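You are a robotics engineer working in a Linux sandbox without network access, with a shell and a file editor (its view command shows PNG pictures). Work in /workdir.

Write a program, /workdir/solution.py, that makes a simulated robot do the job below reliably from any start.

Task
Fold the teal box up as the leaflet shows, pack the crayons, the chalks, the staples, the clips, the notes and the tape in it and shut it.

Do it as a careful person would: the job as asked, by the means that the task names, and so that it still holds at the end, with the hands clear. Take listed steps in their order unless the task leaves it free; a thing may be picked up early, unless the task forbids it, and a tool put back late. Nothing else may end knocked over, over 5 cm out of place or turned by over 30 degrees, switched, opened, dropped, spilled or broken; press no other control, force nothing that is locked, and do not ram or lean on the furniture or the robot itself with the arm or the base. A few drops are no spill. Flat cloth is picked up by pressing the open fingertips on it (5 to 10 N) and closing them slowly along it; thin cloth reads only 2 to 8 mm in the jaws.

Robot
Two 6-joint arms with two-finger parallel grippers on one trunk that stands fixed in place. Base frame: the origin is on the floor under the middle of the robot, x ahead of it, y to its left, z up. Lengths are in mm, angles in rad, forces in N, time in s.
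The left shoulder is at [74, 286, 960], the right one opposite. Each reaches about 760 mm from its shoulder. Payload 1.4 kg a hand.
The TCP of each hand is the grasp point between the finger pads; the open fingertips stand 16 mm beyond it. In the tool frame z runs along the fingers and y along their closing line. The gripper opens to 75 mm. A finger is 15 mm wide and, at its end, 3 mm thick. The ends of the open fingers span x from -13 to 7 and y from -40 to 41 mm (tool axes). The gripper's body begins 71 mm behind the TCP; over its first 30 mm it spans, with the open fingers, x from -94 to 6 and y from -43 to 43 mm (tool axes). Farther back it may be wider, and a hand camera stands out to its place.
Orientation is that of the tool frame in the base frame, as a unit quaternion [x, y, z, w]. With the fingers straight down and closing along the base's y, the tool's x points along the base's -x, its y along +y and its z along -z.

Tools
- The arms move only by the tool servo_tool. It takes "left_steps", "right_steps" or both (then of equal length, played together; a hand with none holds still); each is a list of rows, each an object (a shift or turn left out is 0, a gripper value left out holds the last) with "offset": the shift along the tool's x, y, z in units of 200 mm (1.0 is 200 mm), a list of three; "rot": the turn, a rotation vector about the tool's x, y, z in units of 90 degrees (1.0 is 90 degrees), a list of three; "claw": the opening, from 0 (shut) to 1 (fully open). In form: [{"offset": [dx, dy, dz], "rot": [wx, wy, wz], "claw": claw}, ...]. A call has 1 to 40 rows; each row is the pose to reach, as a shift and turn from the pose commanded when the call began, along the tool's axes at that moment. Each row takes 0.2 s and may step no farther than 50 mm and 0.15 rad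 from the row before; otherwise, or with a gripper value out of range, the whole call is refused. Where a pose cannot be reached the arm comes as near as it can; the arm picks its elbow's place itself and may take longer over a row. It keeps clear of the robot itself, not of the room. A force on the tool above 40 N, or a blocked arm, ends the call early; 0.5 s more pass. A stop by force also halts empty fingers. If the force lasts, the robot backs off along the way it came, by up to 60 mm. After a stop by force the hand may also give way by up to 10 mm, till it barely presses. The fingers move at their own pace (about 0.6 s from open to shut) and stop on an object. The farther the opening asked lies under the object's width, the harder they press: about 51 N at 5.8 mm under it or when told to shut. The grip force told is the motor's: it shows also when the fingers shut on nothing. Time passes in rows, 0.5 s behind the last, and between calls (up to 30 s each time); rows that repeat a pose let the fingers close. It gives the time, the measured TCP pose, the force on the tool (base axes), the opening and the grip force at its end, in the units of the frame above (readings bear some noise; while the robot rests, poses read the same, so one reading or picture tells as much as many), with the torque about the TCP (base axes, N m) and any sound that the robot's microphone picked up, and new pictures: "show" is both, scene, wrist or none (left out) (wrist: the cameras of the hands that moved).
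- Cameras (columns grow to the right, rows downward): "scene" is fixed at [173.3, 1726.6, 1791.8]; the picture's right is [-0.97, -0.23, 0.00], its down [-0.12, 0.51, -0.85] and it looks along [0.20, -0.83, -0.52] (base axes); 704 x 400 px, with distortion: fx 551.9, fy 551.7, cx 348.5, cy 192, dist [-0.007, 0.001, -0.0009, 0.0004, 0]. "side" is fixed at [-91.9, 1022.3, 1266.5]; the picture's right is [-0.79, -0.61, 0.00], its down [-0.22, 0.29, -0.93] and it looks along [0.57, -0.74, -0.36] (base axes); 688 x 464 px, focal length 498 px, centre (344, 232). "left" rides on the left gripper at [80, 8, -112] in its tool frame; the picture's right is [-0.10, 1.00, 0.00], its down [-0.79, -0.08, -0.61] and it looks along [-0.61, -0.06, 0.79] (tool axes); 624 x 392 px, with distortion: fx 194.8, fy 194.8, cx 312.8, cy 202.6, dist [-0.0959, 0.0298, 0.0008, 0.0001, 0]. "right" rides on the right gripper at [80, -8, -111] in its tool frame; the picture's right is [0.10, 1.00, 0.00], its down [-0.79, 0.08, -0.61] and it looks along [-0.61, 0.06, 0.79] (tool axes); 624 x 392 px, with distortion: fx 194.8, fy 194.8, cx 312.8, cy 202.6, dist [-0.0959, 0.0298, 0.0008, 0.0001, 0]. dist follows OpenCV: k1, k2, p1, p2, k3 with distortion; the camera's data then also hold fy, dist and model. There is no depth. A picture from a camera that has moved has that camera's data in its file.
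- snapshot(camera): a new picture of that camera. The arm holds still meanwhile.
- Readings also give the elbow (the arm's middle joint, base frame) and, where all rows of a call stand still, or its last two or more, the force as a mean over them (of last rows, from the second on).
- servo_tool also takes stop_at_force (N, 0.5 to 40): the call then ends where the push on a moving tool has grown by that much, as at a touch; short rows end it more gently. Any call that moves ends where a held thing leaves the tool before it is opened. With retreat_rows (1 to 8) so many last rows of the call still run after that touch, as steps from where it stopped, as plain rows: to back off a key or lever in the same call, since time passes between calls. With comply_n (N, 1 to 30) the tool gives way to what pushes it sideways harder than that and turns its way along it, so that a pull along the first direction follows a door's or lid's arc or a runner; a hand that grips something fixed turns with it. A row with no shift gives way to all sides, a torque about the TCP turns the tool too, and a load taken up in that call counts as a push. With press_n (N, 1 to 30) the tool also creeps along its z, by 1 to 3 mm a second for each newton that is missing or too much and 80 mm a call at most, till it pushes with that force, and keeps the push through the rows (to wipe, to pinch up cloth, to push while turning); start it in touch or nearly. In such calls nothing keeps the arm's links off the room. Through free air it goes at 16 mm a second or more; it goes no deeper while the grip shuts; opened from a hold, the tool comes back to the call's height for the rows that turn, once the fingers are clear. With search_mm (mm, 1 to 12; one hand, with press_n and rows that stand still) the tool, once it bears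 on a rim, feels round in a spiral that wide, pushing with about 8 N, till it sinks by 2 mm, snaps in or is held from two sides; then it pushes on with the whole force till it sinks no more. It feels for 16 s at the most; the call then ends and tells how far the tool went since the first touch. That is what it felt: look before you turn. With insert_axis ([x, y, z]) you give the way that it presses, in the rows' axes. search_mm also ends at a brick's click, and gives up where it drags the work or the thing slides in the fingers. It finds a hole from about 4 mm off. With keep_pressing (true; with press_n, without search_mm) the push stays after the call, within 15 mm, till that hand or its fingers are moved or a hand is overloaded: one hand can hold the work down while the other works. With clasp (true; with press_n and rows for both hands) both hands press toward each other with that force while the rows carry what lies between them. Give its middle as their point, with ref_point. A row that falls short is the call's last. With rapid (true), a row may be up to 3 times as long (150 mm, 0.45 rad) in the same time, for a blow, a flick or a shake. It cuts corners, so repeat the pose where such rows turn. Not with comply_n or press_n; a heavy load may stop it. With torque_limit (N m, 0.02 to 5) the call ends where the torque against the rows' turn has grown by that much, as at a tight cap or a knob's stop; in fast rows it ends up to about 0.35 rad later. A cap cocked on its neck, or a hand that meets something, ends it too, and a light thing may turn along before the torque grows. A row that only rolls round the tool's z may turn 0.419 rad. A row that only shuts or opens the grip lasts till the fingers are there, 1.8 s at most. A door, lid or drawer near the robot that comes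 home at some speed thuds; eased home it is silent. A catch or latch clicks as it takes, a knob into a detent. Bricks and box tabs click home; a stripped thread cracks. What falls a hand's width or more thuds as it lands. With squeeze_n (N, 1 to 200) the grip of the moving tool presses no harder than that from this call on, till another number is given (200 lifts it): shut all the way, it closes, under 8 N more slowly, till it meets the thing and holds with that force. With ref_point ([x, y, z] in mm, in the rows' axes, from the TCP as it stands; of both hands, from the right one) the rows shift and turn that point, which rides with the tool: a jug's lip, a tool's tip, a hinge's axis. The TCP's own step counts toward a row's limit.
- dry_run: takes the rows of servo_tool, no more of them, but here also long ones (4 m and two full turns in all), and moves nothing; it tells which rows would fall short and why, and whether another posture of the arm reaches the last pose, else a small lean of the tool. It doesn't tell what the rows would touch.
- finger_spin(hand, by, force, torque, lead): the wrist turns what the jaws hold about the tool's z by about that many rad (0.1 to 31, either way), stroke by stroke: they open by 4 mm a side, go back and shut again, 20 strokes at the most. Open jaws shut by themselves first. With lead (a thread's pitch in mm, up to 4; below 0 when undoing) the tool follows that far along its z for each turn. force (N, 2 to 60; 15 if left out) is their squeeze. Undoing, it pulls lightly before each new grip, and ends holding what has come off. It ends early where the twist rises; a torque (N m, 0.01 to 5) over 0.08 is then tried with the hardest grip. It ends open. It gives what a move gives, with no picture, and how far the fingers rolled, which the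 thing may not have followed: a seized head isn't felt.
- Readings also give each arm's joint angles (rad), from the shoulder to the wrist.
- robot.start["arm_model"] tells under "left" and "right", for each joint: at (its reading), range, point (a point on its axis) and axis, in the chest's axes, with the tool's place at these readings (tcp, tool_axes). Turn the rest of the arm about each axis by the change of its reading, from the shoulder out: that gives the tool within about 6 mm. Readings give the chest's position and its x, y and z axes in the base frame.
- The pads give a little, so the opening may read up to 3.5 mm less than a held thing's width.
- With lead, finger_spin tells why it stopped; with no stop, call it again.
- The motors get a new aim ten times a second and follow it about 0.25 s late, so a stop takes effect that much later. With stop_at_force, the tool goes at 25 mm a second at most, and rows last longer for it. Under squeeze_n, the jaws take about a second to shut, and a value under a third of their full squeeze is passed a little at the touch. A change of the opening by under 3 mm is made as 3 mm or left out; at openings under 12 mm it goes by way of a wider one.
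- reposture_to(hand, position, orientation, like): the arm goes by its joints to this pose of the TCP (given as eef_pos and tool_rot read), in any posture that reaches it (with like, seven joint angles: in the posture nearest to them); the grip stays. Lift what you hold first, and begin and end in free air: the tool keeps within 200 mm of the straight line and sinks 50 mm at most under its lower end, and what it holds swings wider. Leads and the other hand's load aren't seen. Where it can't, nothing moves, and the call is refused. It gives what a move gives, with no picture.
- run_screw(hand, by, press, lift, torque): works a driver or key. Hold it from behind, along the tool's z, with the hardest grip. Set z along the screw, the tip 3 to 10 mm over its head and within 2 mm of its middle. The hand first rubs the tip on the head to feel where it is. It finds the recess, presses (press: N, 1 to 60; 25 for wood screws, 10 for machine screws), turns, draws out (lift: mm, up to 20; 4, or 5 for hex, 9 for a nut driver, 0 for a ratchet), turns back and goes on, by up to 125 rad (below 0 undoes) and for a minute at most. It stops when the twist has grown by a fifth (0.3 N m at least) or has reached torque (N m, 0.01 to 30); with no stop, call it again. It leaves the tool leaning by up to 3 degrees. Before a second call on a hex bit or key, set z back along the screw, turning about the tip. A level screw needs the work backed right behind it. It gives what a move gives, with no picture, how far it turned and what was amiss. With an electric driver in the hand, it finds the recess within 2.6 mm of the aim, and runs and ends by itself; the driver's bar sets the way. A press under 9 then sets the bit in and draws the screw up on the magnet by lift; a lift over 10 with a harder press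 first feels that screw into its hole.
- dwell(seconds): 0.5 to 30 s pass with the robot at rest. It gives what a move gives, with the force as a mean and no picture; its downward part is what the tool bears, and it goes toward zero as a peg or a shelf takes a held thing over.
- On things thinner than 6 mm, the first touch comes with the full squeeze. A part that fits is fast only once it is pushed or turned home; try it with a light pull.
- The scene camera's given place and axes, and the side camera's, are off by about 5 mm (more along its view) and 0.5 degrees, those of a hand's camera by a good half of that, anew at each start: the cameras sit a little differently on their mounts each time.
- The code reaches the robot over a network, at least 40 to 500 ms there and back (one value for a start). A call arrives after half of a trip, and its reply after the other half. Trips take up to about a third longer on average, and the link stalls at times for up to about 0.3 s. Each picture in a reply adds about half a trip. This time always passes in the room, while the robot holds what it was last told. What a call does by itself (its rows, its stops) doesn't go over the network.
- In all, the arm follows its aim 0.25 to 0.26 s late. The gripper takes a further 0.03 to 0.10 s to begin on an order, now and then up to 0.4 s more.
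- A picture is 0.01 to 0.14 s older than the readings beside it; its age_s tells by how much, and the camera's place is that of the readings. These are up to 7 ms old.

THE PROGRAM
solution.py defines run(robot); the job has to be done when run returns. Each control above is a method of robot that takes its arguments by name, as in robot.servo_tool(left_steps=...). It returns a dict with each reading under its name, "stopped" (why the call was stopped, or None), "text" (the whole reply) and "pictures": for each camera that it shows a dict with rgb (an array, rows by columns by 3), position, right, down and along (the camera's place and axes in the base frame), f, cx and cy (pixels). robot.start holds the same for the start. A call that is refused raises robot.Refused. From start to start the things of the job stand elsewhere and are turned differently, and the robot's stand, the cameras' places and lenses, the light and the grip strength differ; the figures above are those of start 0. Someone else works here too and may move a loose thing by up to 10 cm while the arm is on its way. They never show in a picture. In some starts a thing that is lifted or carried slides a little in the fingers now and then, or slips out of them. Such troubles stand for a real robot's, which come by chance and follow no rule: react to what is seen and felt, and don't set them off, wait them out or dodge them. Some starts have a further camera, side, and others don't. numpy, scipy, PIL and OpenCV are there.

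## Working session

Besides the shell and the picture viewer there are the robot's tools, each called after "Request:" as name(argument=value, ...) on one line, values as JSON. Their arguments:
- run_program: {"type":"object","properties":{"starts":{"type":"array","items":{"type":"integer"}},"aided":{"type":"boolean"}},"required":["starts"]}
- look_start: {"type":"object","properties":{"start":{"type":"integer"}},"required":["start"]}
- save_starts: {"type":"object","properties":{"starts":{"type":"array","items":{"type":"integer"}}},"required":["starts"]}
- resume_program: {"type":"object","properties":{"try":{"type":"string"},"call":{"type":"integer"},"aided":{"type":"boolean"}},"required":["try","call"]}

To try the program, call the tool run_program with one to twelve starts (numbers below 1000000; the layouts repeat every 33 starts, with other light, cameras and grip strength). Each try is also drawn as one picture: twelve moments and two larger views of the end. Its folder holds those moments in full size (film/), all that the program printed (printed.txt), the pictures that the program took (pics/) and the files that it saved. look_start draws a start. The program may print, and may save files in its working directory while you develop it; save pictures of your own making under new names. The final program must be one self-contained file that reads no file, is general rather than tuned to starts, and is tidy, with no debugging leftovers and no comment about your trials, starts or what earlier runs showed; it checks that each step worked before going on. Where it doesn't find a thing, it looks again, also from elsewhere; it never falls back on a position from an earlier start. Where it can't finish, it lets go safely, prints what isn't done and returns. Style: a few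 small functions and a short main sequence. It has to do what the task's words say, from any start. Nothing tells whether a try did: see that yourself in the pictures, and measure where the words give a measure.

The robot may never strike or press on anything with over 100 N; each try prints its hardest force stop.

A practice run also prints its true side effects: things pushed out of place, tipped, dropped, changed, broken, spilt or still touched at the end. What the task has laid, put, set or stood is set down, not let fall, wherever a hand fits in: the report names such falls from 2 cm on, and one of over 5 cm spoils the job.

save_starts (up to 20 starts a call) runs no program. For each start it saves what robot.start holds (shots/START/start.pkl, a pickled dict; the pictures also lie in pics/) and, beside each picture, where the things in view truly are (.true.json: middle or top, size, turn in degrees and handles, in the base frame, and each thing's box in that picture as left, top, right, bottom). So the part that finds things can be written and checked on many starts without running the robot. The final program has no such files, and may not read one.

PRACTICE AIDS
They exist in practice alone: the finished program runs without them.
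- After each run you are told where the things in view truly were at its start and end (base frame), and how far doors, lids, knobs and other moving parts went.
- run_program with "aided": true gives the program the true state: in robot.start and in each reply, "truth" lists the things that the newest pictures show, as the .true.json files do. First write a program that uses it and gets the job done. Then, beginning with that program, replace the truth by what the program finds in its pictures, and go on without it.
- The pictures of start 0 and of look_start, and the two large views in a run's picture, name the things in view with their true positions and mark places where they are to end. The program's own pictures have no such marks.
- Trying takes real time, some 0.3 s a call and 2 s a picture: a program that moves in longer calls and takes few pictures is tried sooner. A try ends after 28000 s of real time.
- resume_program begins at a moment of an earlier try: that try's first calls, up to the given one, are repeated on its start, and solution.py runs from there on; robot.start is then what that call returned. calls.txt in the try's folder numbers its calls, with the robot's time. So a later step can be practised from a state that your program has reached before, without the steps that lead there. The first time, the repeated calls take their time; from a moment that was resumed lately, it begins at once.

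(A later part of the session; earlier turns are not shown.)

Request:
run_program(starts=[0,1,3,4,5,9,14,17,28,30], aided=true)

```text
start 0: the program ran to its end; ended at 1742 s after 736 calls; force stops 3, the hardest at 40 N; side effects: none; picture: runs/089_start0/film.png
truly, at the start (base frame, mm): teal box middle [463.0, 122.0, 741.0], turned -69.0 degrees; crayons middle [338.0, -229.0, 761.0], turned 61.0 degrees; teal box inside top [465.0, 122.0, 743.0], turned -69.0 degrees; chalks middle [392.0, -133.0, 761.0], turned 61.0 degrees; staples middle [415.0, -272.0, 760.0], turned 61.0 degrees; clips middle [469.0, -176.0, 761.0], turned 61.0 degrees; notes middle [491.0, -315.0, 761.0], turned 61.0 degrees; tape middle [546.0, -219.0, 761.0], turned 61.0 degrees; teal box inner wall middle [325.0, 69.0, 741.0], turned to 0.0 degrees (shut 90.0, open 0.0); teal box wall top middle [349.0, 78.0, 741.0], turned to -0.0 degrees (shut 90.0, open 0.0); teal box front wall middle [373.0, 87.0, 741.0], turned to -0.0 degrees (shut 90.0, open 0.0); teal box right front ear middle [417.0, -34.0, 741.0], turned to -0.0 degrees (shut 90.0, open 0.0); teal box left front ear middle [325.0, 206.0, 741.0], turned to -0.0 degrees (shut 90.0, open 0.0); teal box right side middle [510.0, 1.0, 741.0], turned to 0.0 degrees (shut 90.0, open 0.0); teal box left side middle [417.0, 242.0, 741.0], turned to 0.0 degrees (shut 90.0, open 0.0); order board middle [442.0, -224.0, 746.0], turned 61.0 degrees
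truly, at the end (base frame, mm): teal box middle [236.0, 298.0, 742.0], turned -70.0 degrees; crayons middle [338.0, -229.0, 761.0], turned 61.0 degrees; teal box inside top [238.0, 299.0, 743.0], turned -70.0 degrees; chalks middle [392.0, -133.0, 761.0], turned 61.0 degrees; staples middle [415.0, -272.0, 760.0], turned 61.0 degrees; clips middle [469.0, -176.0, 761.0], turned 61.0 degrees; notes middle [491.0, -315.0, 761.0], turned 61.0 degrees; tape middle [546.0, -219.0, 761.0], turned 61.0 degrees; teal box left side middle [199.0, 398.0, 764.0], turned to 90.2 degrees (shut 90.0, open 0.0); teal box left back ear middle [280.0, 401.0, 764.0], turned to 76.9 degrees (shut 90.0, open 0.0); teal box left front ear middle [143.0, 347.0, 764.0], turned to 89.6 degrees (shut 90.0, open 0.0); teal box wall top middle [169.0, 274.0, 787.0], turned to 86.4 degrees (shut 90.0, open 0.0); teal box left lid wing middle [382.0, 456.0, 758.0], turned to 103.2 degrees (shut 90.0, open 0.0); teal box inner wall middle [173.0, 275.0, 765.0], turned to 92.7 degrees (shut 90.0, open 0.0); teal box front wall middle [166.0, 273.0, 764.0], turned to 89.4 degrees (shut 90.0, open 0.0); teal box back wall middle [327.0, 332.0, 742.0], turned to -0.1 degrees (shut 90.0, open 0.0)
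truly, parts that move: teal box inner wall turns from 90 (shut) to 0 (open) degrees: 0 at the start, 0 to 110.3 on the way, 92.7 at the end; teal box wall top turns from 90 (shut) to 0 (open) degrees: -0 at the start, -0 to 98.2 on the way, 86.4 at the end; teal box front wall turns from 90 (shut) to 0 (open) degrees: -0 at the start, -0 to 91.5 on the way, 89.4 at the end; teal box right front ear turns from 90 (shut) to 0 (open) degrees: -0 at the start, -68.7 to 154.8 on the way, 89.6 at the end; teal box left front ear turns from 90 (shut) to 0 (open) degrees: -0 at the start, -51.1 to 144.5 on the way, 89.6 at the end; teal box right side turns from 90 (shut) to 0 (open) degrees: 0 at the start, 0 to 159.5 on the way, 90.5 at the end; teal box left side turns from 90 (shut) to 0 (open) degrees: 0 at the start, 0 to 154.2 on the way, 90.2 at the end; teal box back wall turns from 90 (shut) to 0 (open) degrees: -0 at the start, -1.1 to 0.2 on the way, -0.1 at the end
04:16:52
get_beari:46 fold_side:204 fold_fron:296 lock_wall:333 3078s stops 5 BAD 10
#### 730 recover

start 1: the program ran to its end; ended at 1138 s after 454 calls; force stops 2, the hardest at 40 N; side effects: none; picture: runs/089_start1/film.png
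truly, at the start (base frame, mm): teal box middle [431.0, 255.0, 741.0], turned -61.0 degrees; crayons middle [422.0, -102.0, 761.0], turned 99.0 degrees; teal box inside top [432.0, 256.0, 743.0], turned -61.0 degrees; chalks middle [406.0, 7.0, 761.0], turned 99.0 degrees; staples middle [509.0, -88.0, 760.0], turned 99.0 degrees; clips middle [493.0, 20.0, 761.0], turned 99.0 degrees; notes middle [596.0, -75.0, 761.0], turned 99.0 degrees; tape middle [580.0, 34.0, 761.0], turned 99.0 degrees; yellow t-shirt middle [402.0, -696.0, 766.0], its own corners (two of the hem, then the upper outer ends) [[420.0, -704.0, 741.0], [386.0, -645.0, 741.0], [364.0, -609.0, 745.0], [468.0, -769.0, 741.0]], the middle of its top edge [402.0, -581.0, 741.0], 24% lying open; teal box inner wall middle [302.0, 183.0, 741.0], turned to 0.0 degrees (shut 90.0, open 0.0); teal box wall top middle [324.0, 195.0, 741.0], turned to -0.0 degrees (shut 90.0, open 0.0); teal box front wall middle [347.0, 208.0, 741.0], turned to -0.0 degrees (shut 90.0, open 0.0); teal box right front ear middle [408.0, 94.0, 741.0], turned to -0.0 degrees (shut 90.0, open 0.0); teal box left front ear middle [281.0, 319.0, 741.0], turned to -0.0 degrees (shut 90.0, open 0.0); teal box right side middle [494.0, 143.0, 741.0], turned to 0.0 degrees (shut 90.0, open 0.0); teal box left side middle [367.0, 368.0, 741.0], turned to 0.0 degrees (shut 90.0, open 0.0)
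truly, at the end (base frame, mm): teal box middle [358.0, 345.0, 742.0], turned 143.0 degrees; crayons middle [422.0, -102.0, 761.0], turned 99.0 degrees; teal box inside top [357.0, 344.0, 743.0], turned 143.0 degrees; chalks middle [406.0, 7.0, 761.0], turned 99.0 degrees; staples middle [509.0, -88.0, 760.0], turned 99.0 degrees; clips middle [493.0, 20.0, 761.0], turned 99.0 degrees; notes middle [596.0, -75.0, 761.0], turned 99.0 degrees; tape middle [580.0, 34.0, 761.0], turned 99.0 degrees; teal box right side middle [274.0, 408.0, 764.0], turned to 91.4 degrees (shut 90.0, open 0.0); teal box right back ear middle [206.0, 348.0, 764.0], turned to -44.9 degrees (shut 90.0, open 0.0); teal box right front ear middle [340.0, 449.0, 763.0], turned to 87.6 degrees (shut 90.0, open 0.0); teal box inner wall middle [441.0, 455.0, 780.0], turned to 1.2 degrees (shut 90.0, open 0.0); teal box wall top middle [428.0, 438.0, 766.0], turned to 1.2 degrees (shut 90.0, open 0.0); teal box front wall middle [415.0, 420.0, 753.0], turned to 30.7 degrees (shut 90.0, open 0.0); teal box right lid wing middle [149.0, 264.0, 754.0], turned to 0.2 degrees (shut 90.0, open 0.0); teal box back wall middle [300.0, 268.0, 744.0], turned to 7.0 degrees (shut 90.0, open 0.0)
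truly, parts that move: teal box inner wall turns from 90 (shut) to 0 (open) degrees: 0 at the start, 0 to 1.4 on the way, 1.2 at the end; teal box wall top turns from 90 (shut) to 0 (open) degrees: -0 at the start, -0 to 1.3 on the way, 1.2 at the end; teal box front wall turns from 90 (shut) to 0 (open) degrees: -0 at the start, -0 to 66.7 on the way, 30.7 at the end; teal box right front ear turns from 90 (shut) to 0 (open) degrees: -0 at the start, -78.8 to 143.9 on the way, 87.6 at the end; teal box left front ear turns from 90 (shut) to 0 (open) degrees: -0 at the start, -78.8 to 147.1 on the way, 77 at the end; teal box right side turns from 90 (shut) to 0 (open) degrees: 0 at the start, -0.1 to 163 on the way, 91.4 at the end; teal box left side turns from 90 (shut) to 0 (open) degrees: 0 at the start, 0 to 163 on the way, 81 at the end; teal box back wall turns from 90 (shut) to 0 (open) degrees: -0 at the start, -1.2 to 7.6 on the way, 7 at the end
04:15:20
get_beari:46 fold_side:258 fold_fron:350 2062s stops 6 BAD 4
#### 449 recover

start 3: the program ran to its end; ended at 2671 s after 973 calls; force stops 0; side effects: none; picture: runs/089_start3/film.png
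truly, at the start (base frame, mm): teal box middle [465.0, 228.0, 741.0], turned -100.0 degrees; crayons middle [652.0, -267.0, 761.0], turned -166.0 degrees; teal box inside top [467.0, 228.0, 743.0], turned -100.0 degrees; chalks middle [546.0, -294.0, 761.0], turned -166.0 degrees; staples middle [631.0, -182.0, 760.0], turned -166.0 degrees; clips middle [524.0, -209.0, 761.0], turned -166.0 degrees; notes middle [609.0, -96.0, 761.0], turned -166.0 degrees; tape middle [502.0, -124.0, 761.0], turned -166.0 degrees; teal box right front ear middle [344.0, 119.0, 741.0], turned to -0.0 degrees (shut 90.0, open 0.0); teal box inner wall middle [320.0, 255.0, 741.0], turned to -0.0 degrees (shut 90.0, open 0.0); teal box wall top middle [345.0, 251.0, 741.0], turned to -0.0 degrees (shut 90.0, open 0.0); teal box right side middle [442.0, 101.0, 741.0], turned to 0.0 degrees (shut 90.0, open 0.0); teal box front wall middle [370.0, 246.0, 741.0], turned to -0.0 degrees (shut 90.0, open 0.0); teal box right back ear middle [537.0, 84.0, 741.0], turned to 0.0 degrees (shut 90.0, open 0.0); teal box left front ear middle [391.0, 373.0, 741.0], turned to -0.0 degrees (shut 90.0, open 0.0); teal box back wall middle [561.0, 211.0, 741.0], turned to -0.0 degrees (shut 90.0, open 0.0)
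truly, at the end (base frame, mm): teal box middle [367.0, 15.0, 741.0], turned 20.0 degrees; crayons middle [306.0, 3.0, 752.0], turned -70.0 degrees; teal box inside top [366.0, 17.0, 743.0], turned 20.0 degrees; chalks middle [303.0, 6.0, 770.0], turned -69.0 degrees; staples middle [359.0, 27.0, 769.0], turned -70.0 degrees; clips middle [364.0, 25.0, 752.0], turned -70.0 degrees; notes middle [418.0, 45.0, 752.0], turned -70.0 degrees; tape middle [419.0, 50.0, 770.0], turned 152.0 degrees; teal box lid middle [338.0, 94.0, 844.0], turned to 52.7 degrees (shut 90.0, open 0.0); yellow t-shirt middle [453.0, -796.0, 766.0], its own corners (two of the hem, then the upper outer ends) [[470.0, -804.0, 741.0], [436.0, -745.0, 741.0], [414.0, -709.0, 745.0], [519.0, -869.0, 741.0]], the middle of its top edge [452.0, -681.0, 741.0], 24% lying open
truly, parts that move: teal box right front ear turns from 90 (shut) to 0 (open) degrees: -0 at the start, -52.1 to 146.1 on the way, 89.6 at the end; teal box inner wall turns from 90 (shut) to 0 (open) degrees: -0 at the start, -0 to 110.2 on the way, 97.6 at the end; teal box wall top turns from 90 (shut) to 0 (open) degrees: -0 at the start, -0 to 90.7 on the way, 81.4 at the end; teal box right side turns from 90 (shut) to 0 (open) degrees: 0 at the start, 0 to 153.7 on the way, 89.9 at the end; teal box front wall turns from 90 (shut) to 0 (open) degrees: -0 at the start, -0 to 93.4 on the way, 89.4 at the end; teal box right back ear turns from 90 (shut) to 0 (open) degrees: 0 at the start, -52.6 to 160.5 on the way, 89.4 at the end; teal box left front ear turns from 90 (shut) to 0 (open) degrees: -0 at the start, -78.8 to 146.7 on the way, 89.6 at the end; teal box back wall turns from 90 (shut) to 0 (open) degrees: -0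 at the start, -1.5 to 90.6 on the way, 87.3 at the end
04:15:29
get_beari:46 fold_side:174 fold_fron:267 lock_wall:310 fold_back:703 pack_all:838 4568s stops 1 BAD 2
#### 970 recover

start 4: the program ran to its end; ended at 1954 s after 881 calls; force stops 0; side effects: none; picture: runs/089_start4/film.png
truly, at the start (base frame, mm): teal box middle [342.0, 160.0, 741.0], turned 15.0 degrees; crayons middle [503.0, -194.0, 761.0], turned -133.0 degrees; teal box inside top [341.0, 162.0, 743.0], turned 15.0 degrees; chalks middle [428.0, -274.0, 761.0], turned -133.0 degrees; staples middle [439.0, -134.0, 760.0], turned -133.0 degrees; clips middle [364.0, -214.0, 761.0], turned -133.0 degrees; notes middle [375.0, -74.0, 761.0], turned -133.0 degrees; tape middle [300.0, -154.0, 761.0], turned -133.0 degrees; teal box front wall middle [366.0, 67.0, 741.0], turned to -0.0 degrees (shut 90.0, open 0.0); teal box wall top middle [373.0, 42.0, 741.0], turned to -0.0 degrees (shut 90.0, open 0.0); teal box left side middle [217.0, 128.0, 741.0], turned to 0.0 degrees (shut 90.0, open 0.0); teal box left front ear middle [242.0, 32.0, 741.0], turned to -0.0 degrees (shut 90.0, open 0.0); teal box inner wall middle [379.0, 17.0, 741.0], turned to -0.0 degrees (shut 90.0, open 0.0); teal box back wall middle [317.0, 254.0, 741.0], turned to -0.0 degrees (shut 90.0, open 0.0); teal box left back ear middle [193.0, 221.0, 741.0], turned to 0.0 degrees (shut 90.0, open 0.0); teal box right side middle [467.0, 193.0, 741.0], turned to 0.0 degrees (shut 90.0, open 0.0)
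truly, at the end (base frame, mm): teal box middle [178.0, 219.0, 741.0], turned -87.0 degrees; crayons middle [503.0, -194.0, 761.0], turned -133.0 degrees; teal box inside top [179.0, 219.0, 743.0], turned -87.0 degrees; chalks middle [428.0, -274.0, 761.0], turned -133.0 degrees; staples middle [439.0, -134.0, 760.0], turned -133.0 degrees; clips middle [364.0, -214.0, 761.0], turned -133.0 degrees; notes middle [375.0, -74.0, 761.0], turned -133.0 degrees; tape middle [300.0, -154.0, 761.0], turned -133.0 degrees; teal box left side middle [173.0, 325.0, 764.0], turned to 90.6 degrees (shut 90.0, open 0.0); teal box left back ear middle [250.0, 304.0, 764.0], turned to 78.0 degrees (shut 90.0, open 0.0); teal box left front ear middle [103.0, 293.0, 764.0], turned to 89.6 degrees (shut 90.0, open 0.0); teal box left lid wing middle [364.0, 326.0, 758.0], turned to 103.2 degrees (shut 90.0, open 0.0); teal box wall top middle [107.0, 216.0, 787.0], turned to 85.7 degrees (shut 90.0, open 0.0); teal box back wall middle [274.0, 224.0, 742.0], turned to -0.2 degrees (shut 90.0, open 0.0); teal box inner wall middle [110.0, 216.0, 765.0], turned to 93.3 degrees (shut 90.0, open 0.0); teal box front wall middle [103.0, 216.0, 764.0], turned to 89.4 degrees (shut 90.0, open 0.0)
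truly, parts that move: teal box front wall turns from 90 (shut) to 0 (open) degrees: -0 at the start, -0 to 91.4 on the way, 89.4 at the end; teal box wall top turns from 90 (shut) to 0 (open) degrees: -0 at the start, -0 to 98.5 on the way, 85.7 at the end; teal box left side turns from 90 (shut) to 0 (open) degrees: 0 at the start, 0 to 162.7 on the way, 90.6 at the end; teal box left front ear turns from 90 (shut) to 0 (open) degrees: -0 at the start, -78.8 to 152.3 on the way, 89.6 at the end; teal box inner wall turns from 90 (shut) to 0 (open) degrees: -0 at the start, -0 to 110.2 on the way, 93.3 at the end; teal box back wall turns from 90 (shut) to 0 (open) degrees: -0 at the start, -1.1 to 0.4 on the way, -0.2 at the end; teal box left back ear turns from 90 (shut) to 0 (open) degrees: 0 at the start, -78.8 to 152.2 on the way, 78 at the end; teal box right side turns from 90 (shut) to 0 (open) degrees: 0 at the start, 0 to 161.4 on the way, 90.7 at the end
04:17:07
get_beari:46 fold_side:247 fold_fron:358 lock_wall:395 3528s stops 1 BAD 11
#### 872 recover

start 5: the program ran to its end; ended at 2395 s after 1132 calls; force stops 1, the hardest at 40 N; side effects: pack notes was dropped, not set down; notes was let fall 13 cm into its place; picture: runs/089_start5/film.png
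truly, at the start (base frame, mm): teal box middle [465.0, 220.0, 741.0], turned -82.0 degrees; crayons middle [524.0, -234.0, 761.0], turned 150.0 degrees; teal box inside top [467.0, 220.0, 743.0], turned -82.0 degrees; chalks middle [429.0, -179.0, 761.0], turned 150.0 degrees; staples middle [569.0, -158.0, 760.0], turned 150.0 degrees; clips middle [474.0, -103.0, 761.0], turned 150.0 degrees; notes middle [613.0, -83.0, 761.0], turned 150.0 degrees; tape middle [518.0, -27.0, 761.0], turned 150.0 degrees; teal box right front ear middle [385.0, 78.0, 741.0], turned to -0.0 degrees (shut 90.0, open 0.0); teal box inner wall middle [318.0, 199.0, 741.0], turned to -0.0 degrees (shut 90.0, open 0.0); teal box wall top middle [344.0, 203.0, 741.0], turned to -0.0 degrees (shut 90.0, open 0.0); teal box front wall middle [369.0, 206.0, 741.0], turned to -0.0 degrees (shut 90.0, open 0.0); teal box right side middle [483.0, 92.0, 741.0], turned to 0.0 degrees (shut 90.0, open 0.0); teal box left front ear middle [349.0, 334.0, 741.0], turned to -0.0 degrees (shut 90.0, open 0.0); teal box right back ear middle [578.0, 106.0, 741.0], turned to 0.0 degrees (shut 90.0, open 0.0); teal box left side middle [447.0, 348.0, 741.0], turned to 0.0 degrees (shut 90.0, open 0.0)
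truly, at the end (base frame, mm): teal box middle [383.0, 132.0, 741.0], turned -37.0 degrees; crayons middle [338.0, 177.0, 752.0], turned -127.0 degrees; teal box inside top [384.0, 134.0, 743.0], turned -37.0 degrees; chalks middle [333.0, 171.0, 770.0], turned -127.0 degrees; staples middle [390.0, 144.0, 769.0], turned -127.0 degrees; clips middle [386.0, 139.0, 752.0], turned -127.0 degrees; notes middle [632.0, -14.0, 755.0], turned 151.0 degrees; tape middle [430.0, 97.0, 752.0], turned -107.0 degrees; teal box left lid wing middle [406.0, 327.0, 811.0], turned to 103.2 degrees (shut 90.0, open 0.0); teal box left back ear middle [362.0, 241.0, 764.0], turned to 82.3 degrees (shut 90.0, open 0.0); teal box left side middle [298.0, 196.0, 764.0], turned to 89.0 degrees (shut 90.0, open 0.0); teal box lid flap middle [523.0, 320.0, 846.0], turned to 67.2 degrees (shut 90.0, open 0.0); yellow t-shirt middle [452.0, -696.0, 766.0], its own corners (two of the hem, then the upper outer ends) [[470.0, -704.0, 741.0], [436.0, -645.0, 741.0], [414.0, -609.0, 745.0], [518.0, -769.0, 741.0]], the middle of its top edge [452.0, -581.0, 741.0], 24% lying open; teal box lid middle [488.0, 273.0, 795.0], turned to -0.3 degrees (shut 90.0, open 0.0); teal box back wall middle [439.0, 208.0, 752.0], turned to 28.4 degrees (shut 90.0, open 0.0); teal box left front ear middle [278.0, 122.0, 765.0], turned to 89.6 degrees (shut 90.0, open 0.0)
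truly, parts that move: teal box right front ear turns from 90 (shut) to 0 (open) degrees: -0 at the start, -78.8 to 154.6 on the way, 89.6 at the end; teal box inner wall turns from 90 (shut) to 0 (open) degrees: -0 at the start, -0 to 109.4 on the way, 92.9 at the end; teal box wall top turns from 90 (shut) to 0 (open) degrees: -0 at the start, -0.1 to 98.3 on the way, 86.2 at the end; teal box front wall turns from 90 (shut) to 0 (open) degrees: -0 at the start, -0 to 91.4 on the way, 89.4 at the end; teal box right side turns from 90 (shut) to 0 (open) degrees: 0 at the start, 0 to 162.7 on the way, 89.7 at the end; teal box left front ear turns from 90 (shut) to 0 (open) degrees: -0 at the start, -78.8 to 150.1 on the way, 89.6 at the end; teal box right back ear turns from 90 (shut) to 0 (open) degrees: 0 at the start, -78.8 to 154.8 on the way, 83.6 at the end; teal box left side turns from 90 (shut) to 0 (open) degrees: 0 at the start, 0 to 163 on the way, 89 at the end
04:18:41
get_beari:46 fold_side:256 fold_fron:364 lock_wall:404 fold_back:771 4108s stops 2 BAD 0
#### 1130 recover

start 9: the program ran to its end; ended at 2973 s after 1148 calls; force stops 0; side effects: none; picture: runs/089_start9/film.png
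truly, at the start (base frame, mm): teal box middle [516.0, 316.0, 741.0], turned 43.0 degrees; crayons middle [716.0, -165.0, 761.0], turned -170.0 degrees; teal box inside top [515.0, 317.0, 743.0], turned 43.0 degrees; chalks middle [607.0, -184.0, 761.0], turned -170.0 degrees; staples middle [701.0, -79.0, 760.0], turned -170.0 degrees; clips middle [592.0, -97.0, 761.0], turned -170.0 degrees; notes middle [686.0, 8.0, 761.0], turned -170.0 degrees; tape middle [577.0, -11.0, 761.0], turned -170.0 degrees; teal box left side middle [422.0, 227.0, 741.0], turned to 0.0 degrees (shut 90.0, open 0.0); teal box left back ear middle [356.0, 297.0, 741.0], turned to 0.0 degrees (shut 90.0, open 0.0); teal box left front ear middle [490.0, 155.0, 741.0], turned to -0.0 degrees (shut 90.0, open 0.0); teal box left lid wing middle [298.0, 373.0, 741.0], turned to 0.0 degrees (shut 90.0, open 0.0); teal box back wall middle [450.0, 386.0, 741.0], turned to -0.0 degrees (shut 90.0, open 0.0); teal box front wall middle [583.0, 246.0, 741.0], turned to -0.0 degrees (shut 90.0, open 0.0); teal box lid middle [387.0, 453.0, 741.0], turned to -0.0 degrees (shut 90.0, open 0.0); teal box wall top middle [600.0, 227.0, 741.0], turned to -0.0 degrees (shut 90.0, open 0.0)
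truly, at the end (base frame, mm): teal box middle [420.0, 189.0, 741.0], turned -22.0 degrees; crayons middle [369.0, 231.0, 770.0], turned -114.0 degrees; teal box inside top [421.0, 190.0, 743.0], turned -22.0 degrees; chalks middle [369.0, 226.0, 752.0], turned -113.0 degrees; staples middle [424.0, 206.0, 769.0], turned 68.0 degrees; clips middle [425.0, 205.0, 752.0], turned -114.0 degrees; notes middle [481.0, 186.0, 770.0], turned 69.0 degrees; tape middle [477.0, 172.0, 752.0], turned -78.0 degrees; teal box left lid wing middle [356.0, 290.0, 843.0], turned to 103.0 degrees (shut 90.0, open 0.0); teal box left back ear middle [372.0, 287.0, 764.0], turned to 86.2 degrees (shut 90.0, open 0.0); teal box lid flap middle [440.0, 238.0, 918.0], turned to 54.5 degrees (shut 90.0, open 0.0); teal box lid middle [453.0, 268.0, 844.0], turned to 51.3 degrees (shut 90.0, open 0.0); teal box left side middle [321.0, 230.0, 764.0], turned to 89.0 degrees (shut 90.0, open 0.0); teal box back wall middle [454.0, 270.0, 759.0], turned to 52.2 degrees (shut 90.0, open 0.0); teal box left front ear middle [321.0, 153.0, 765.0], turned to 89.6 degrees (shut 90.0, open 0.0); yellow t-shirt middle [502.0, -696.0, 766.0], its own corners (two of the hem, then the upper outer ends) [[520.0, -704.0, 741.0], [486.0, -645.0, 741.0], [464.0, -609.0, 745.0], [568.0, -769.0, 741.0]], the middle of its top edge [502.0, -581.0, 741.0], 24% lying open
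truly, parts that move: teal box left side turns from 90 (shut) to 0 (open) degrees: 0 at the start, 0 to 155.3 on the way, 89 at the end; teal box left back ear turns from 90 (shut) to 0 (open) degrees: 0 at the start, -53.8 to 159.1 on the way, 86.2 at the end; teal box left front ear turns from 90 (shut) to 0 (open) degrees: -0 at the start, -53.4 to 150.5 on the way, 89.6 at the end; teal box left lid wing turns from 90 (shut) to 0 (open) degrees: 0 at the start, 0 to 172 on the way, 103 at the end; teal box back wall turns from 90 (shut) to 0 (open) degrees: -0 at the start, -1.1 to 90.6 on the way, 52.2 at the end; teal box front wall turns from 90 (shut) to 0 (open) degrees: -0 at the start, -0 to 91.5 on the way, 89.4 at the end; teal box lid turns from 90 (shut) to 0 (open) degrees: -0 at the start, -0.9 to 86.2 on the way, 51.3 at the end; teal box wall top turns from 90 (shut) to 0 (open) degrees: -0 at the start, -0.1 to 98.2 on the way, 86.2 at the end
04:16:35
get_beari:46 fold_side:248 fold_fron:367 lock_wall:435 fold_back:783 pack_all:993 5006s stops 1 BAD 13
#### 1145 recover

start 14: the program ran to its end; ended at 1046 s after 438 calls; force stops 0; side effects: none; picture: runs/089_start14/film.png
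truly, at the start (base frame, mm): teal box middle [318.0, 139.0, 741.0], turned 28.0 degrees; crayons middle [392.0, -322.0, 761.0], turned 177.0 degrees; teal box inside top [317.0, 141.0, 743.0], turned 28.0 degrees; chalks middle [282.0, -316.0, 761.0], turned 177.0 degrees; staples middle [397.0, -234.0, 760.0], turned 177.0 degrees; clips middle [287.0, -228.0, 761.0], turned 177.0 degrees; notes middle [402.0, -146.0, 761.0], turned 177.0 degrees; tape middle [292.0, -140.0, 761.0], turned 177.0 degrees; teal box left front ear middle [252.0, -10.0, 741.0], turned to -0.0 degrees (shut 90.0, open 0.0); order board middle [342.0, -231.0, 746.0], turned 177.0 degrees; teal box left side middle [204.0, 78.0, 741.0], turned to 0.0 degrees (shut 90.0, open 0.0); teal box front wall middle [364.0, 54.0, 741.0], turned to -0.0 degrees (shut 90.0, open 0.0); teal box wall top middle [376.0, 31.0, 741.0], turned to -0.0 degrees (shut 90.0, open 0.0); teal box inner wall middle [388.0, 9.0, 741.0], turned to -0.0 degrees (shut 90.0, open 0.0); teal box left back ear middle [159.0, 162.0, 741.0], turned to 0.0 degrees (shut 90.0, open 0.0); teal box back wall middle [272.0, 224.0, 741.0], turned to -0.0 degrees (shut 90.0, open 0.0)
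truly, at the end (base frame, mm): teal box middle [445.0, 202.0, 742.0], turned -172.0 degrees; crayons middle [392.0, -322.0, 761.0], turned 177.0 degrees; teal box inside top [446.0, 200.0, 743.0], turned -172.0 degrees; chalks middle [282.0, -316.0, 761.0], turned 177.0 degrees; staples middle [397.0, -234.0, 760.0], turned 177.0 degrees; clips middle [287.0, -228.0, 761.0], turned 177.0 degrees; notes middle [402.0, -146.0, 761.0], turned 177.0 degrees; tape middle [292.0, -140.0, 761.0], turned 177.0 degrees; teal box right front ear middle [354.0, 268.0, 766.0], turned to 74.9 degrees (shut 90.0, open 0.0); teal box inner wall middle [429.0, 317.0, 779.0], turned to 44.1 degrees (shut 90.0, open 0.0); teal box wall top middle [428.0, 320.0, 755.0], turned to 44.8 degrees (shut 90.0, open 0.0); teal box front wall middle [432.0, 297.0, 747.0], turned to 13.7 degrees (shut 90.0, open 0.0); order board middle [342.0, -231.0, 746.0], turned 177.0 degrees; teal box right side middle [338.0, 187.0, 764.0], turned to 85.3 degrees (shut 90.0, open 0.0); teal box left front ear middle [514.0, 291.0, 766.0], turned to 73.7 degrees (shut 90.0, open 0.0); yellow t-shirt middle [302.0, -846.0, 766.0], its own corners (two of the hem, then the upper outer ends) [[320.0, -854.0, 741.0], [286.0, -795.0, 741.0], [264.0, -759.0, 745.0], [368.0, -919.0, 741.0]], the middle of its top edge [302.0, -731.0, 741.0], 24% lying open
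truly, parts that move: teal box left front ear turns from 90 (shut) to 0 (open) degrees: -0 at the start, -68.4 to 143.1 on the way, 73.7 at the end; teal box left side turns from 90 (shut) to 0 (open) degrees: 0 at the start, 0 to 159.4 on the way, 85.7 at the end; teal box front wall turns from 90 (shut) to 0 (open) degrees: -0 at the start, -0 to 93.4 on the way, 13.7 at the end; teal box wall top turns from 90 (shut) to 0 (open) degrees: -0 at the start, -0 to 84.6 on the way, 44.8 at the end; teal box inner wall turns from 90 (shut) to 0 (open) degrees: -0 at the start, -0 to 109.9 on the way, 44.1 at the end; teal box left back ear turns from 90 (shut) to 0 (open) degrees: 0 at the start, -68.8 to 0.3 on the way, -33.4 at the end; teal box back wall turns from 90 (shut) to 0 (open) degrees: -0 at the start, -1.4 to 0.5 on the way, -0.1 at the end; teal box right side turns from 90 (shut) to 0 (open) degrees: 0 at the start, 0 to 161.6 on the way, 85.3 at the end
04:16:59
get_beari:46 fold_side:224 fold_fron:316 1963s stops 0 BAD 23
#### 434 recover

start 17: the program ran to its end; ended at 1238 s after 502 calls; force stops 0; side effects: none; picture: runs/089_start17/film.png
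truly, at the start (base frame, mm): teal box middle [360.0, 129.0, 741.0], turned -118.0 degrees; crayons middle [571.0, -156.0, 761.0], turned -84.0 degrees; teal box inside top [362.0, 128.0, 743.0], turned -118.0 degrees; chalks middle [583.0, -265.0, 761.0], turned -84.0 degrees; staples middle [483.0, -166.0, 760.0], turned -84.0 degrees; clips middle [495.0, -275.0, 761.0], turned -84.0 degrees; notes middle [396.0, -175.0, 761.0], turned -84.0 degrees; tape middle [408.0, -284.0, 761.0], turned -84.0 degrees; teal box right side middle [299.0, 15.0, 741.0], turned to 0.0 degrees (shut 90.0, open 0.0); teal box right front ear middle [212.0, 62.0, 741.0], turned to -0.0 degrees (shut 90.0, open 0.0); teal box front wall middle [275.0, 175.0, 741.0], turned to -0.0 degrees (shut 90.0, open 0.0); teal box right back ear middle [384.0, -30.0, 741.0], turned to 0.0 degrees (shut 90.0, open 0.0); teal box wall top middle [252.0, 187.0, 741.0], turned to -0.0 degrees (shut 90.0, open 0.0); teal box inner wall middle [230.0, 199.0, 741.0], turned to -0.0 degrees (shut 90.0, open 0.0); teal box back wall middle [446.0, 84.0, 741.0], turned to -0.0 degrees (shut 90.0, open 0.0); teal box right lid wing middle [473.0, -66.0, 741.0], turned to 0.0 degrees (shut 90.0, open 0.0)
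truly, at the end (base frame, mm): teal box middle [360.0, 157.0, 741.0], turned -104.0 degrees; crayons middle [571.0, -156.0, 761.0], turned -84.0 degrees; teal box inside top [362.0, 156.0, 743.0], turned -104.0 degrees; chalks middle [583.0, -265.0, 761.0], turned -84.0 degrees; staples middle [483.0, -166.0, 760.0], turned -84.0 degrees; clips middle [495.0, -275.0, 761.0], turned -84.0 degrees; notes middle [396.0, -175.0, 761.0], turned -84.0 degrees; tape middle [408.0, -284.0, 761.0], turned -84.0 degrees; teal box left front ear middle [310.0, 249.0, 764.0], turned to 89.6 degrees (shut 90.0, open 0.0); teal box left side middle [386.0, 260.0, 764.0], turned to 90.4 degrees (shut 90.0, open 0.0); teal box wall top middle [291.0, 173.0, 787.0], turned to 86.5 degrees (shut 90.0, open 0.0); teal box front wall middle [288.0, 174.0, 764.0], turned to 89.4 degrees (shut 90.0, open 0.0); teal box inner wall middle [295.0, 173.0, 765.0], turned to 92.6 degrees (shut 90.0, open 0.0); teal box left back ear middle [452.0, 218.0, 764.0], turned to 81.8 degrees (shut 90.0, open 0.0); teal box right front ear middle [273.0, 98.0, 764.0], turned to 89.6 degrees (shut 90.0, open 0.0); yellow t-shirt middle [352.0, -846.0, 766.0], its own corners (two of the hem, then the upper outer ends) [[370.0, -854.0, 741.0], [336.0, -795.0, 741.0], [314.0, -759.0, 745.0], [418.0, -919.0, 741.0]], the middle of its top edge [352.0, -731.0, 741.0], 24% lying open
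truly, parts that move: teal box right side turns from 90 (shut) to 0 (open) degrees: 0 at the start, 0 to 159.7 on the way, 90.5 at the end; teal box right front ear turns from 90 (shut) to 0 (open) degrees: -0 at the start, -69.7 to 157.9 on the way, 89.6 at the end; teal box front wall turns from 90 (shut) to 0 (open) degrees: -0 at the start, -0 to 91.9 on the way, 89.4 at the end; teal box right back ear turns from 90 (shut) to 0 (open) degrees: 0 at the start, -70.1 to 0.1 on the way, -37.8 at the end; teal box wall top turns from 90 (shut) to 0 (open) degrees: -0 at the start, -0 to 98.1 on the way, 86.5 at the end; teal box inner wall turns from 90 (shut) to 0 (open) degrees: -0 at the start, -0 to 108.7 on the way, 92.6 at the end; teal box back wall turns from 90 (shut) to 0 (open) degrees: -0 at the start, -14.3 to 25.9 on the way, 0.4 at the end; teal box right lid wing turns from 90 (shut) to 0 (open) degrees: 0 at the start, 0 to 1.4 on the way, 1 at the end
04:15:33
get_beari:46 fold_side:183 fold_fron:256 lock_wall:363 2201s stops 4 BAD 0
#### 494 recover

start 28: the program ran to its end; ended at 230 s after 83 calls; force stops 0; side effects: none; picture: runs/089_start28/film.png
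truly, at the start (base frame, mm): teal box middle [476.0, 335.0, 741.0], turned -9.0 degrees; crayons middle [600.0, -72.0, 761.0], turned -36.0 degrees; teal box inside top [476.0, 337.0, 743.0], turned -9.0 degrees; chalks middle [689.0, -137.0, 761.0], turned -36.0 degrees; staples middle [548.0, -143.0, 760.0], turned -36.0 degrees; clips middle [637.0, -208.0, 761.0], turned -36.0 degrees; notes middle [497.0, -215.0, 761.0], turned -36.0 degrees; tape middle [585.0, -279.0, 761.0], turned -36.0 degrees; teal box left front ear middle [333.0, 257.0, 741.0], turned to -0.0 degrees (shut 90.0, open 0.0); teal box inner wall middle [453.0, 189.0, 741.0], turned to 0.0 degrees (shut 90.0, open 0.0); teal box wall top middle [457.0, 214.0, 741.0], turned to -0.0 degrees (shut 90.0, open 0.0); teal box front wall middle [461.0, 239.0, 741.0], turned to -0.0 degrees (shut 90.0, open 0.0); teal box left side middle [349.0, 355.0, 741.0], turned to 0.0 degrees (shut 90.0, open 0.0); teal box right front ear middle [588.0, 217.0, 741.0], turned to -0.0 degrees (shut 90.0, open 0.0); teal box left back ear middle [364.0, 450.0, 741.0], turned to 0.0 degrees (shut 90.0, open 0.0); teal box right side middle [604.0, 315.0, 741.0], turned to 0.0 degrees (shut 90.0, open 0.0)
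truly, at the end (base frame, mm): teal box middle [476.0, 335.0, 741.0], turned -9.0 degrees; crayons middle [600.0, -72.0, 761.0], turned -36.0 degrees; teal box inside top [476.0, 337.0, 743.0], turned -9.0 degrees; chalks middle [689.0, -137.0, 761.0], turned -36.0 degrees; staples middle [548.0, -143.0, 760.0], turned -36.0 degrees; clips middle [637.0, -208.0, 761.0], turned -36.0 degrees; notes middle [497.0, -215.0, 761.0], turned -36.0 degrees; tape middle [585.0, -279.0, 761.0], turned -36.0 degrees; teal box left back ear middle [364.0, 450.0, 741.0], turned to 0.0 degrees (shut 90.0, open 0.0); teal box left side middle [349.0, 355.0, 741.0], turned to 0.0 degrees (shut 90.0, open 0.0); teal box left lid wing middle [388.0, 542.0, 741.0], turned to 0.0 degrees (shut 90.0, open 0.0); teal box left front ear middle [333.0, 257.0, 741.0], turned to -0.0 degrees (shut 90.0, open 0.0); teal box back wall middle [491.0, 430.0, 741.0], turned to -0.0 degrees (shut 90.0, open 0.0); teal box lid middle [505.0, 521.0, 741.0], turned to 0.0 degrees (shut 90.0, open 0.0); teal box lid flap middle [519.0, 607.0, 741.0], turned to 0.0 degrees (shut 90.0, open 0.0); teal box front wall middle [461.0, 239.0, 741.0], turned to -0.0 degrees (shut 90.0, open 0.0)
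truly, parts that move: teal box left front ear turns from 90 (shut) to 0 (open) degrees: -0 at the start, -0 to -0 on the way, -0 at the end; teal box inner wall turns from 90 (shut) to 0 (open) degrees: 0 at the start, 0 to 0 on the way, 0 at the end; teal box wall top turns from 90 (shut) to 0 (open) degrees: -0 at the start, -0 to -0 on the way, -0 at the end; teal box front wall turns from 90 (shut) to 0 (open) degrees: -0 at the start, -0 to -0 on the way, -0 at the end; teal box left side turns from 90 (shut) to 0 (open) degrees: 0 at the start, 0 to 0 on the way, 0 at the end; teal box right front ear turns from 90 (shut) to 0 (open) degrees: -0 at the start, -0 to -0 on the way, -0 at the end; teal box left back ear turns from 90 (shut) to 0 (open) degrees: 0 at the start, 0 to 0 on the way, 0 at the end; teal box right side turns from 90 (shut) to 0 (open) degrees: 0 at the start, 0 to 0 on the way, 0 at the end
04:18:41
370s stops 0 BAD 9
#### 81 recover

start 30: the program ran to its end; ended at 1098 s after 461 calls; force stops 0; side effects: none; picture: runs/089_start30/film.png
truly, at the start (base frame, mm): teal box middle [443.0, 255.0, 741.0], turned -104.0 degrees; crayons middle [723.0, -59.0, 761.0], turned -105.0 degrees; teal box inside top [445.0, 254.0, 743.0], turned -104.0 degrees; chalks middle [694.0, -165.0, 761.0], turned -105.0 degrees; staples middle [638.0, -36.0, 760.0], turned -105.0 degrees; clips middle [609.0, -142.0, 761.0], turned -105.0 degrees; notes middle [553.0, -13.0, 761.0], turned -105.0 degrees; tape middle [524.0, -119.0, 761.0], turned -105.0 degrees; teal box right front ear middle [315.0, 154.0, 741.0], turned to -0.0 degrees (shut 90.0, open 0.0); teal box right side middle [411.0, 130.0, 741.0], turned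 to 0.0 degrees (shut 90.0, open 0.0); teal box front wall middle [349.0, 279.0, 741.0], turned to -0.0 degrees (shut 90.0, open 0.0); teal box wall top middle [324.0, 285.0, 741.0], turned to -0.0 degrees (shut 90.0, open 0.0); teal box inner wall middle [300.0, 291.0, 741.0], turned to -0.0 degrees (shut 90.0, open 0.0); teal box right back ear middle [505.0, 106.0, 741.0], turned to 0.0 degrees (shut 90.0, open 0.0); teal box back wall middle [537.0, 231.0, 741.0], turned to -0.0 degrees (shut 90.0, open 0.0); teal box left front ear middle [379.0, 404.0, 741.0], turned to -0.0 degrees (shut 90.0, open 0.0)
truly, at the end (base frame, mm): teal box middle [361.0, 135.0, 741.0], turned 164.0 degrees; crayons middle [723.0, -59.0, 761.0], turned -105.0 degrees; teal box inside top [360.0, 134.0, 743.0], turned 164.0 degrees; chalks middle [694.0, -165.0, 761.0], turned -105.0 degrees; staples middle [638.0, -36.0, 760.0], turned -105.0 degrees; clips middle [609.0, -142.0, 761.0], turned -105.0 degrees; notes middle [553.0, -13.0, 761.0], turned -105.0 degrees; tape middle [524.0, -119.0, 761.0], turned -105.0 degrees; teal box right front ear middle [305.0, 228.0, 766.0], turned to 84.7 degrees (shut 90.0, open 0.0); teal box inner wall middle [389.0, 232.0, 806.0], turned to 0.9 degrees (shut 90.0, open 0.0); teal box wall top middle [390.0, 233.0, 780.0], turned to 41.1 degrees (shut 90.0, open 0.0); teal box front wall middle [386.0, 220.0, 759.0], turned to 51.3 degrees (shut 90.0, open 0.0); teal box right side middle [257.0, 165.0, 764.0], turned to 86.7 degrees (shut 90.0, open 0.0); yellow t-shirt middle [452.0, -746.0, 766.0], its own corners (two of the hem, then the upper outer ends) [[470.0, -754.0, 741.0], [436.0, -695.0, 741.0], [414.0, -659.0, 745.0],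 [518.0, -819.0, 741.0]], the middle of its top edge [452.0, -631.0, 741.0], 24% lying open; teal box lid flap middle [284.0, -129.0, 741.0], turned to -0.0 degrees (shut 90.0, open 0.0); teal box left front ear middle [457.0, 183.0, 765.0], turned to 86.4 degrees (shut 90.0, open 0.0)
truly, parts that move: teal box right front ear turns from 90 (shut) to 0 (open) degrees: -0 at the start, -66 to 158.3 on the way, 84.7 at the end; teal box right side turns from 90 (shut) to 0 (open) degrees: 0 at the start, 0 to 158.4 on the way, 86.7 at the end; teal box front wall turns from 90 (shut) to 0 (open) degrees: -0 at the start, -0 to 91.4 on the way, 51.3 at the end; teal box wall top turns from 90 (shut) to 0 (open) degrees: -0 at the start, -0.1 to 106.9 on the way, 41.1 at the end; teal box inner wall turns from 90 (shut) to 0 (open) degrees: -0 at the start, -2.5 to 14.9 on the way, 0.9 at the end; teal box right back ear turns from 90 (shut) to 0 (open) degrees: 0 at the start, -66.4 to 0.4 on the way, -36.7 at the end; teal box back wall turns from 90 (shut) to 0 (open) degrees: -0 at the start, -1.2 to 1.5 on the way, 0 at the end; teal box left front ear turns from 90 (shut) to 0 (open) degrees: -0 at the start, -78.8 to 150.2 on the way, 86.4 at the end
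04:15:22
get_beari:46 fold_side:186 fold_fron:275 2094s stops 5 BAD 0
#### 457 recover
```

Request:
resume_program(try="087_start2", call=20, aided=true)

```text
start 2: the program ran to its end; ended at 49 s after 0 calls; force stops 0; side effects: none; picture: runs/090_start2/film.png
truly, at the start (base frame, mm): teal box middle [356.0, 116.0, 741.0], turned -103.0 degrees; crayons middle [449.0, -141.0, 761.0], turned 9.0 degrees; teal box inside top [357.0, 115.0, 743.0], turned -103.0 degrees; chalks middle [558.0, -123.0, 761.0], turned 9.0 degrees; staples middle [464.0, -228.0, 760.0], turned 9.0 degrees; clips middle [572.0, -210.0, 761.0], turned 9.0 degrees; notes middle [478.0, -315.0, 761.0], turned 10.0 degrees; tape middle [587.0, -297.0, 761.0], turned 10.0 degrees; teal box right front ear middle [230.0, 12.0, 741.0], turned to -0.0 degrees (shut 90.0, open 0.0); teal box right side middle [326.0, -10.0, 741.0], turned to 0.0 degrees (shut 90.0, open 0.0); teal box front wall middle [261.0, 137.0, 741.0], turned to -0.0 degrees (shut 90.0, open 0.0); teal box wall top middle [236.0, 143.0, 741.0], turned to -0.0 degrees (shut 90.0, open 0.0); teal box inner wall middle [211.0, 149.0, 741.0], turned to -0.0 degrees (shut 90.0, open 0.0); teal box right back ear middle [420.0, -32.0, 741.0], turned to 0.0 degrees (shut 90.0, open 0.0); teal box back wall middle [450.0, 94.0, 741.0], turned to -0.0 degrees (shut 90.0, open 0.0); teal box left front ear middle [288.0, 264.0, 741.0], turned to -0.0 degrees (shut 90.0, open 0.0)
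truly, at the end (base frame, mm): teal box middle [356.0, 116.0, 741.0], turned -103.0 degrees; crayons middle [449.0, -141.0, 761.0], turned 9.0 degrees; teal box inside top [357.0, 115.0, 743.0], turned -103.0 degrees; chalks middle [558.0, -123.0, 761.0], turned 9.0 degrees; staples middle [464.0, -228.0, 760.0], turned 9.0 degrees; clips middle [572.0, -210.0, 761.0], turned 9.0 degrees; notes middle [478.0, -315.0, 761.0], turned 10.0 degrees; tape middle [587.0, -297.0, 761.0], turned 10.0 degrees; teal box back wall middle [450.0, 94.0, 741.0], turned to -0.0 degrees (shut 90.0, open 0.0); teal box left side middle [385.0, 241.0, 741.0], turned to 0.0 degrees (shut 90.0, open 0.0); teal box left back ear middle [478.0, 220.0, 741.0], turned to 0.0 degrees (shut 90.0, open 0.0); teal box front wall middle [261.0, 137.0, 741.0], turned to -0.0 degrees (shut 90.0, open 0.0); teal box right side middle [326.0, -10.0, 741.0], turned to 0.0 degrees (shut 90.0, open 0.0); teal box right back ear middle [420.0, -32.0, 741.0], turned to 0.0 degrees (shut 90.0, open 0.0); teal box lid middle [539.0, 73.0, 741.0], turned to 0.0 degrees (shut 90.0, open 0.0); teal box wall top middle [236.0, 143.0, 741.0], turned to -0.0 degrees (shut 90.0, open 0.0)
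truly, parts that move: teal box right front ear turns from 90 (shut) to 0 (open) degrees: -0 at the start, -0 to -0 on the way, -0 at the end; teal box right side turns from 90 (shut) to 0 (open) degrees: 0 at the start, 0 to 0 on the way, 0 at the end; teal box front wall turns from 90 (shut) to 0 (open) degrees: -0 at the start, -0 to -0 on the way, -0 at the end; teal box wall top turns from 90 (shut) to 0 (open) degrees: -0 at the start, -0 to -0 on the way, -0 at the end; teal box inner wall turns from 90 (shut) to 0 (open) degrees: -0 at the start, -0 to -0 on the way, -0 at the end; teal box right back ear turns from 90 (shut) to 0 (open) degrees: 0 at the start, 0 to 0 on the way, 0 at the end; teal box back wall turns from 90 (shut) to 0 (open) degrees: -0 at the start, -0 to -0 on the way, -0 at the end; teal box left front ear turns from 90 (shut) to 0 (open) degrees: -0 at the start, -0 to -0 on the way, -0 at the end
05:46:24
```

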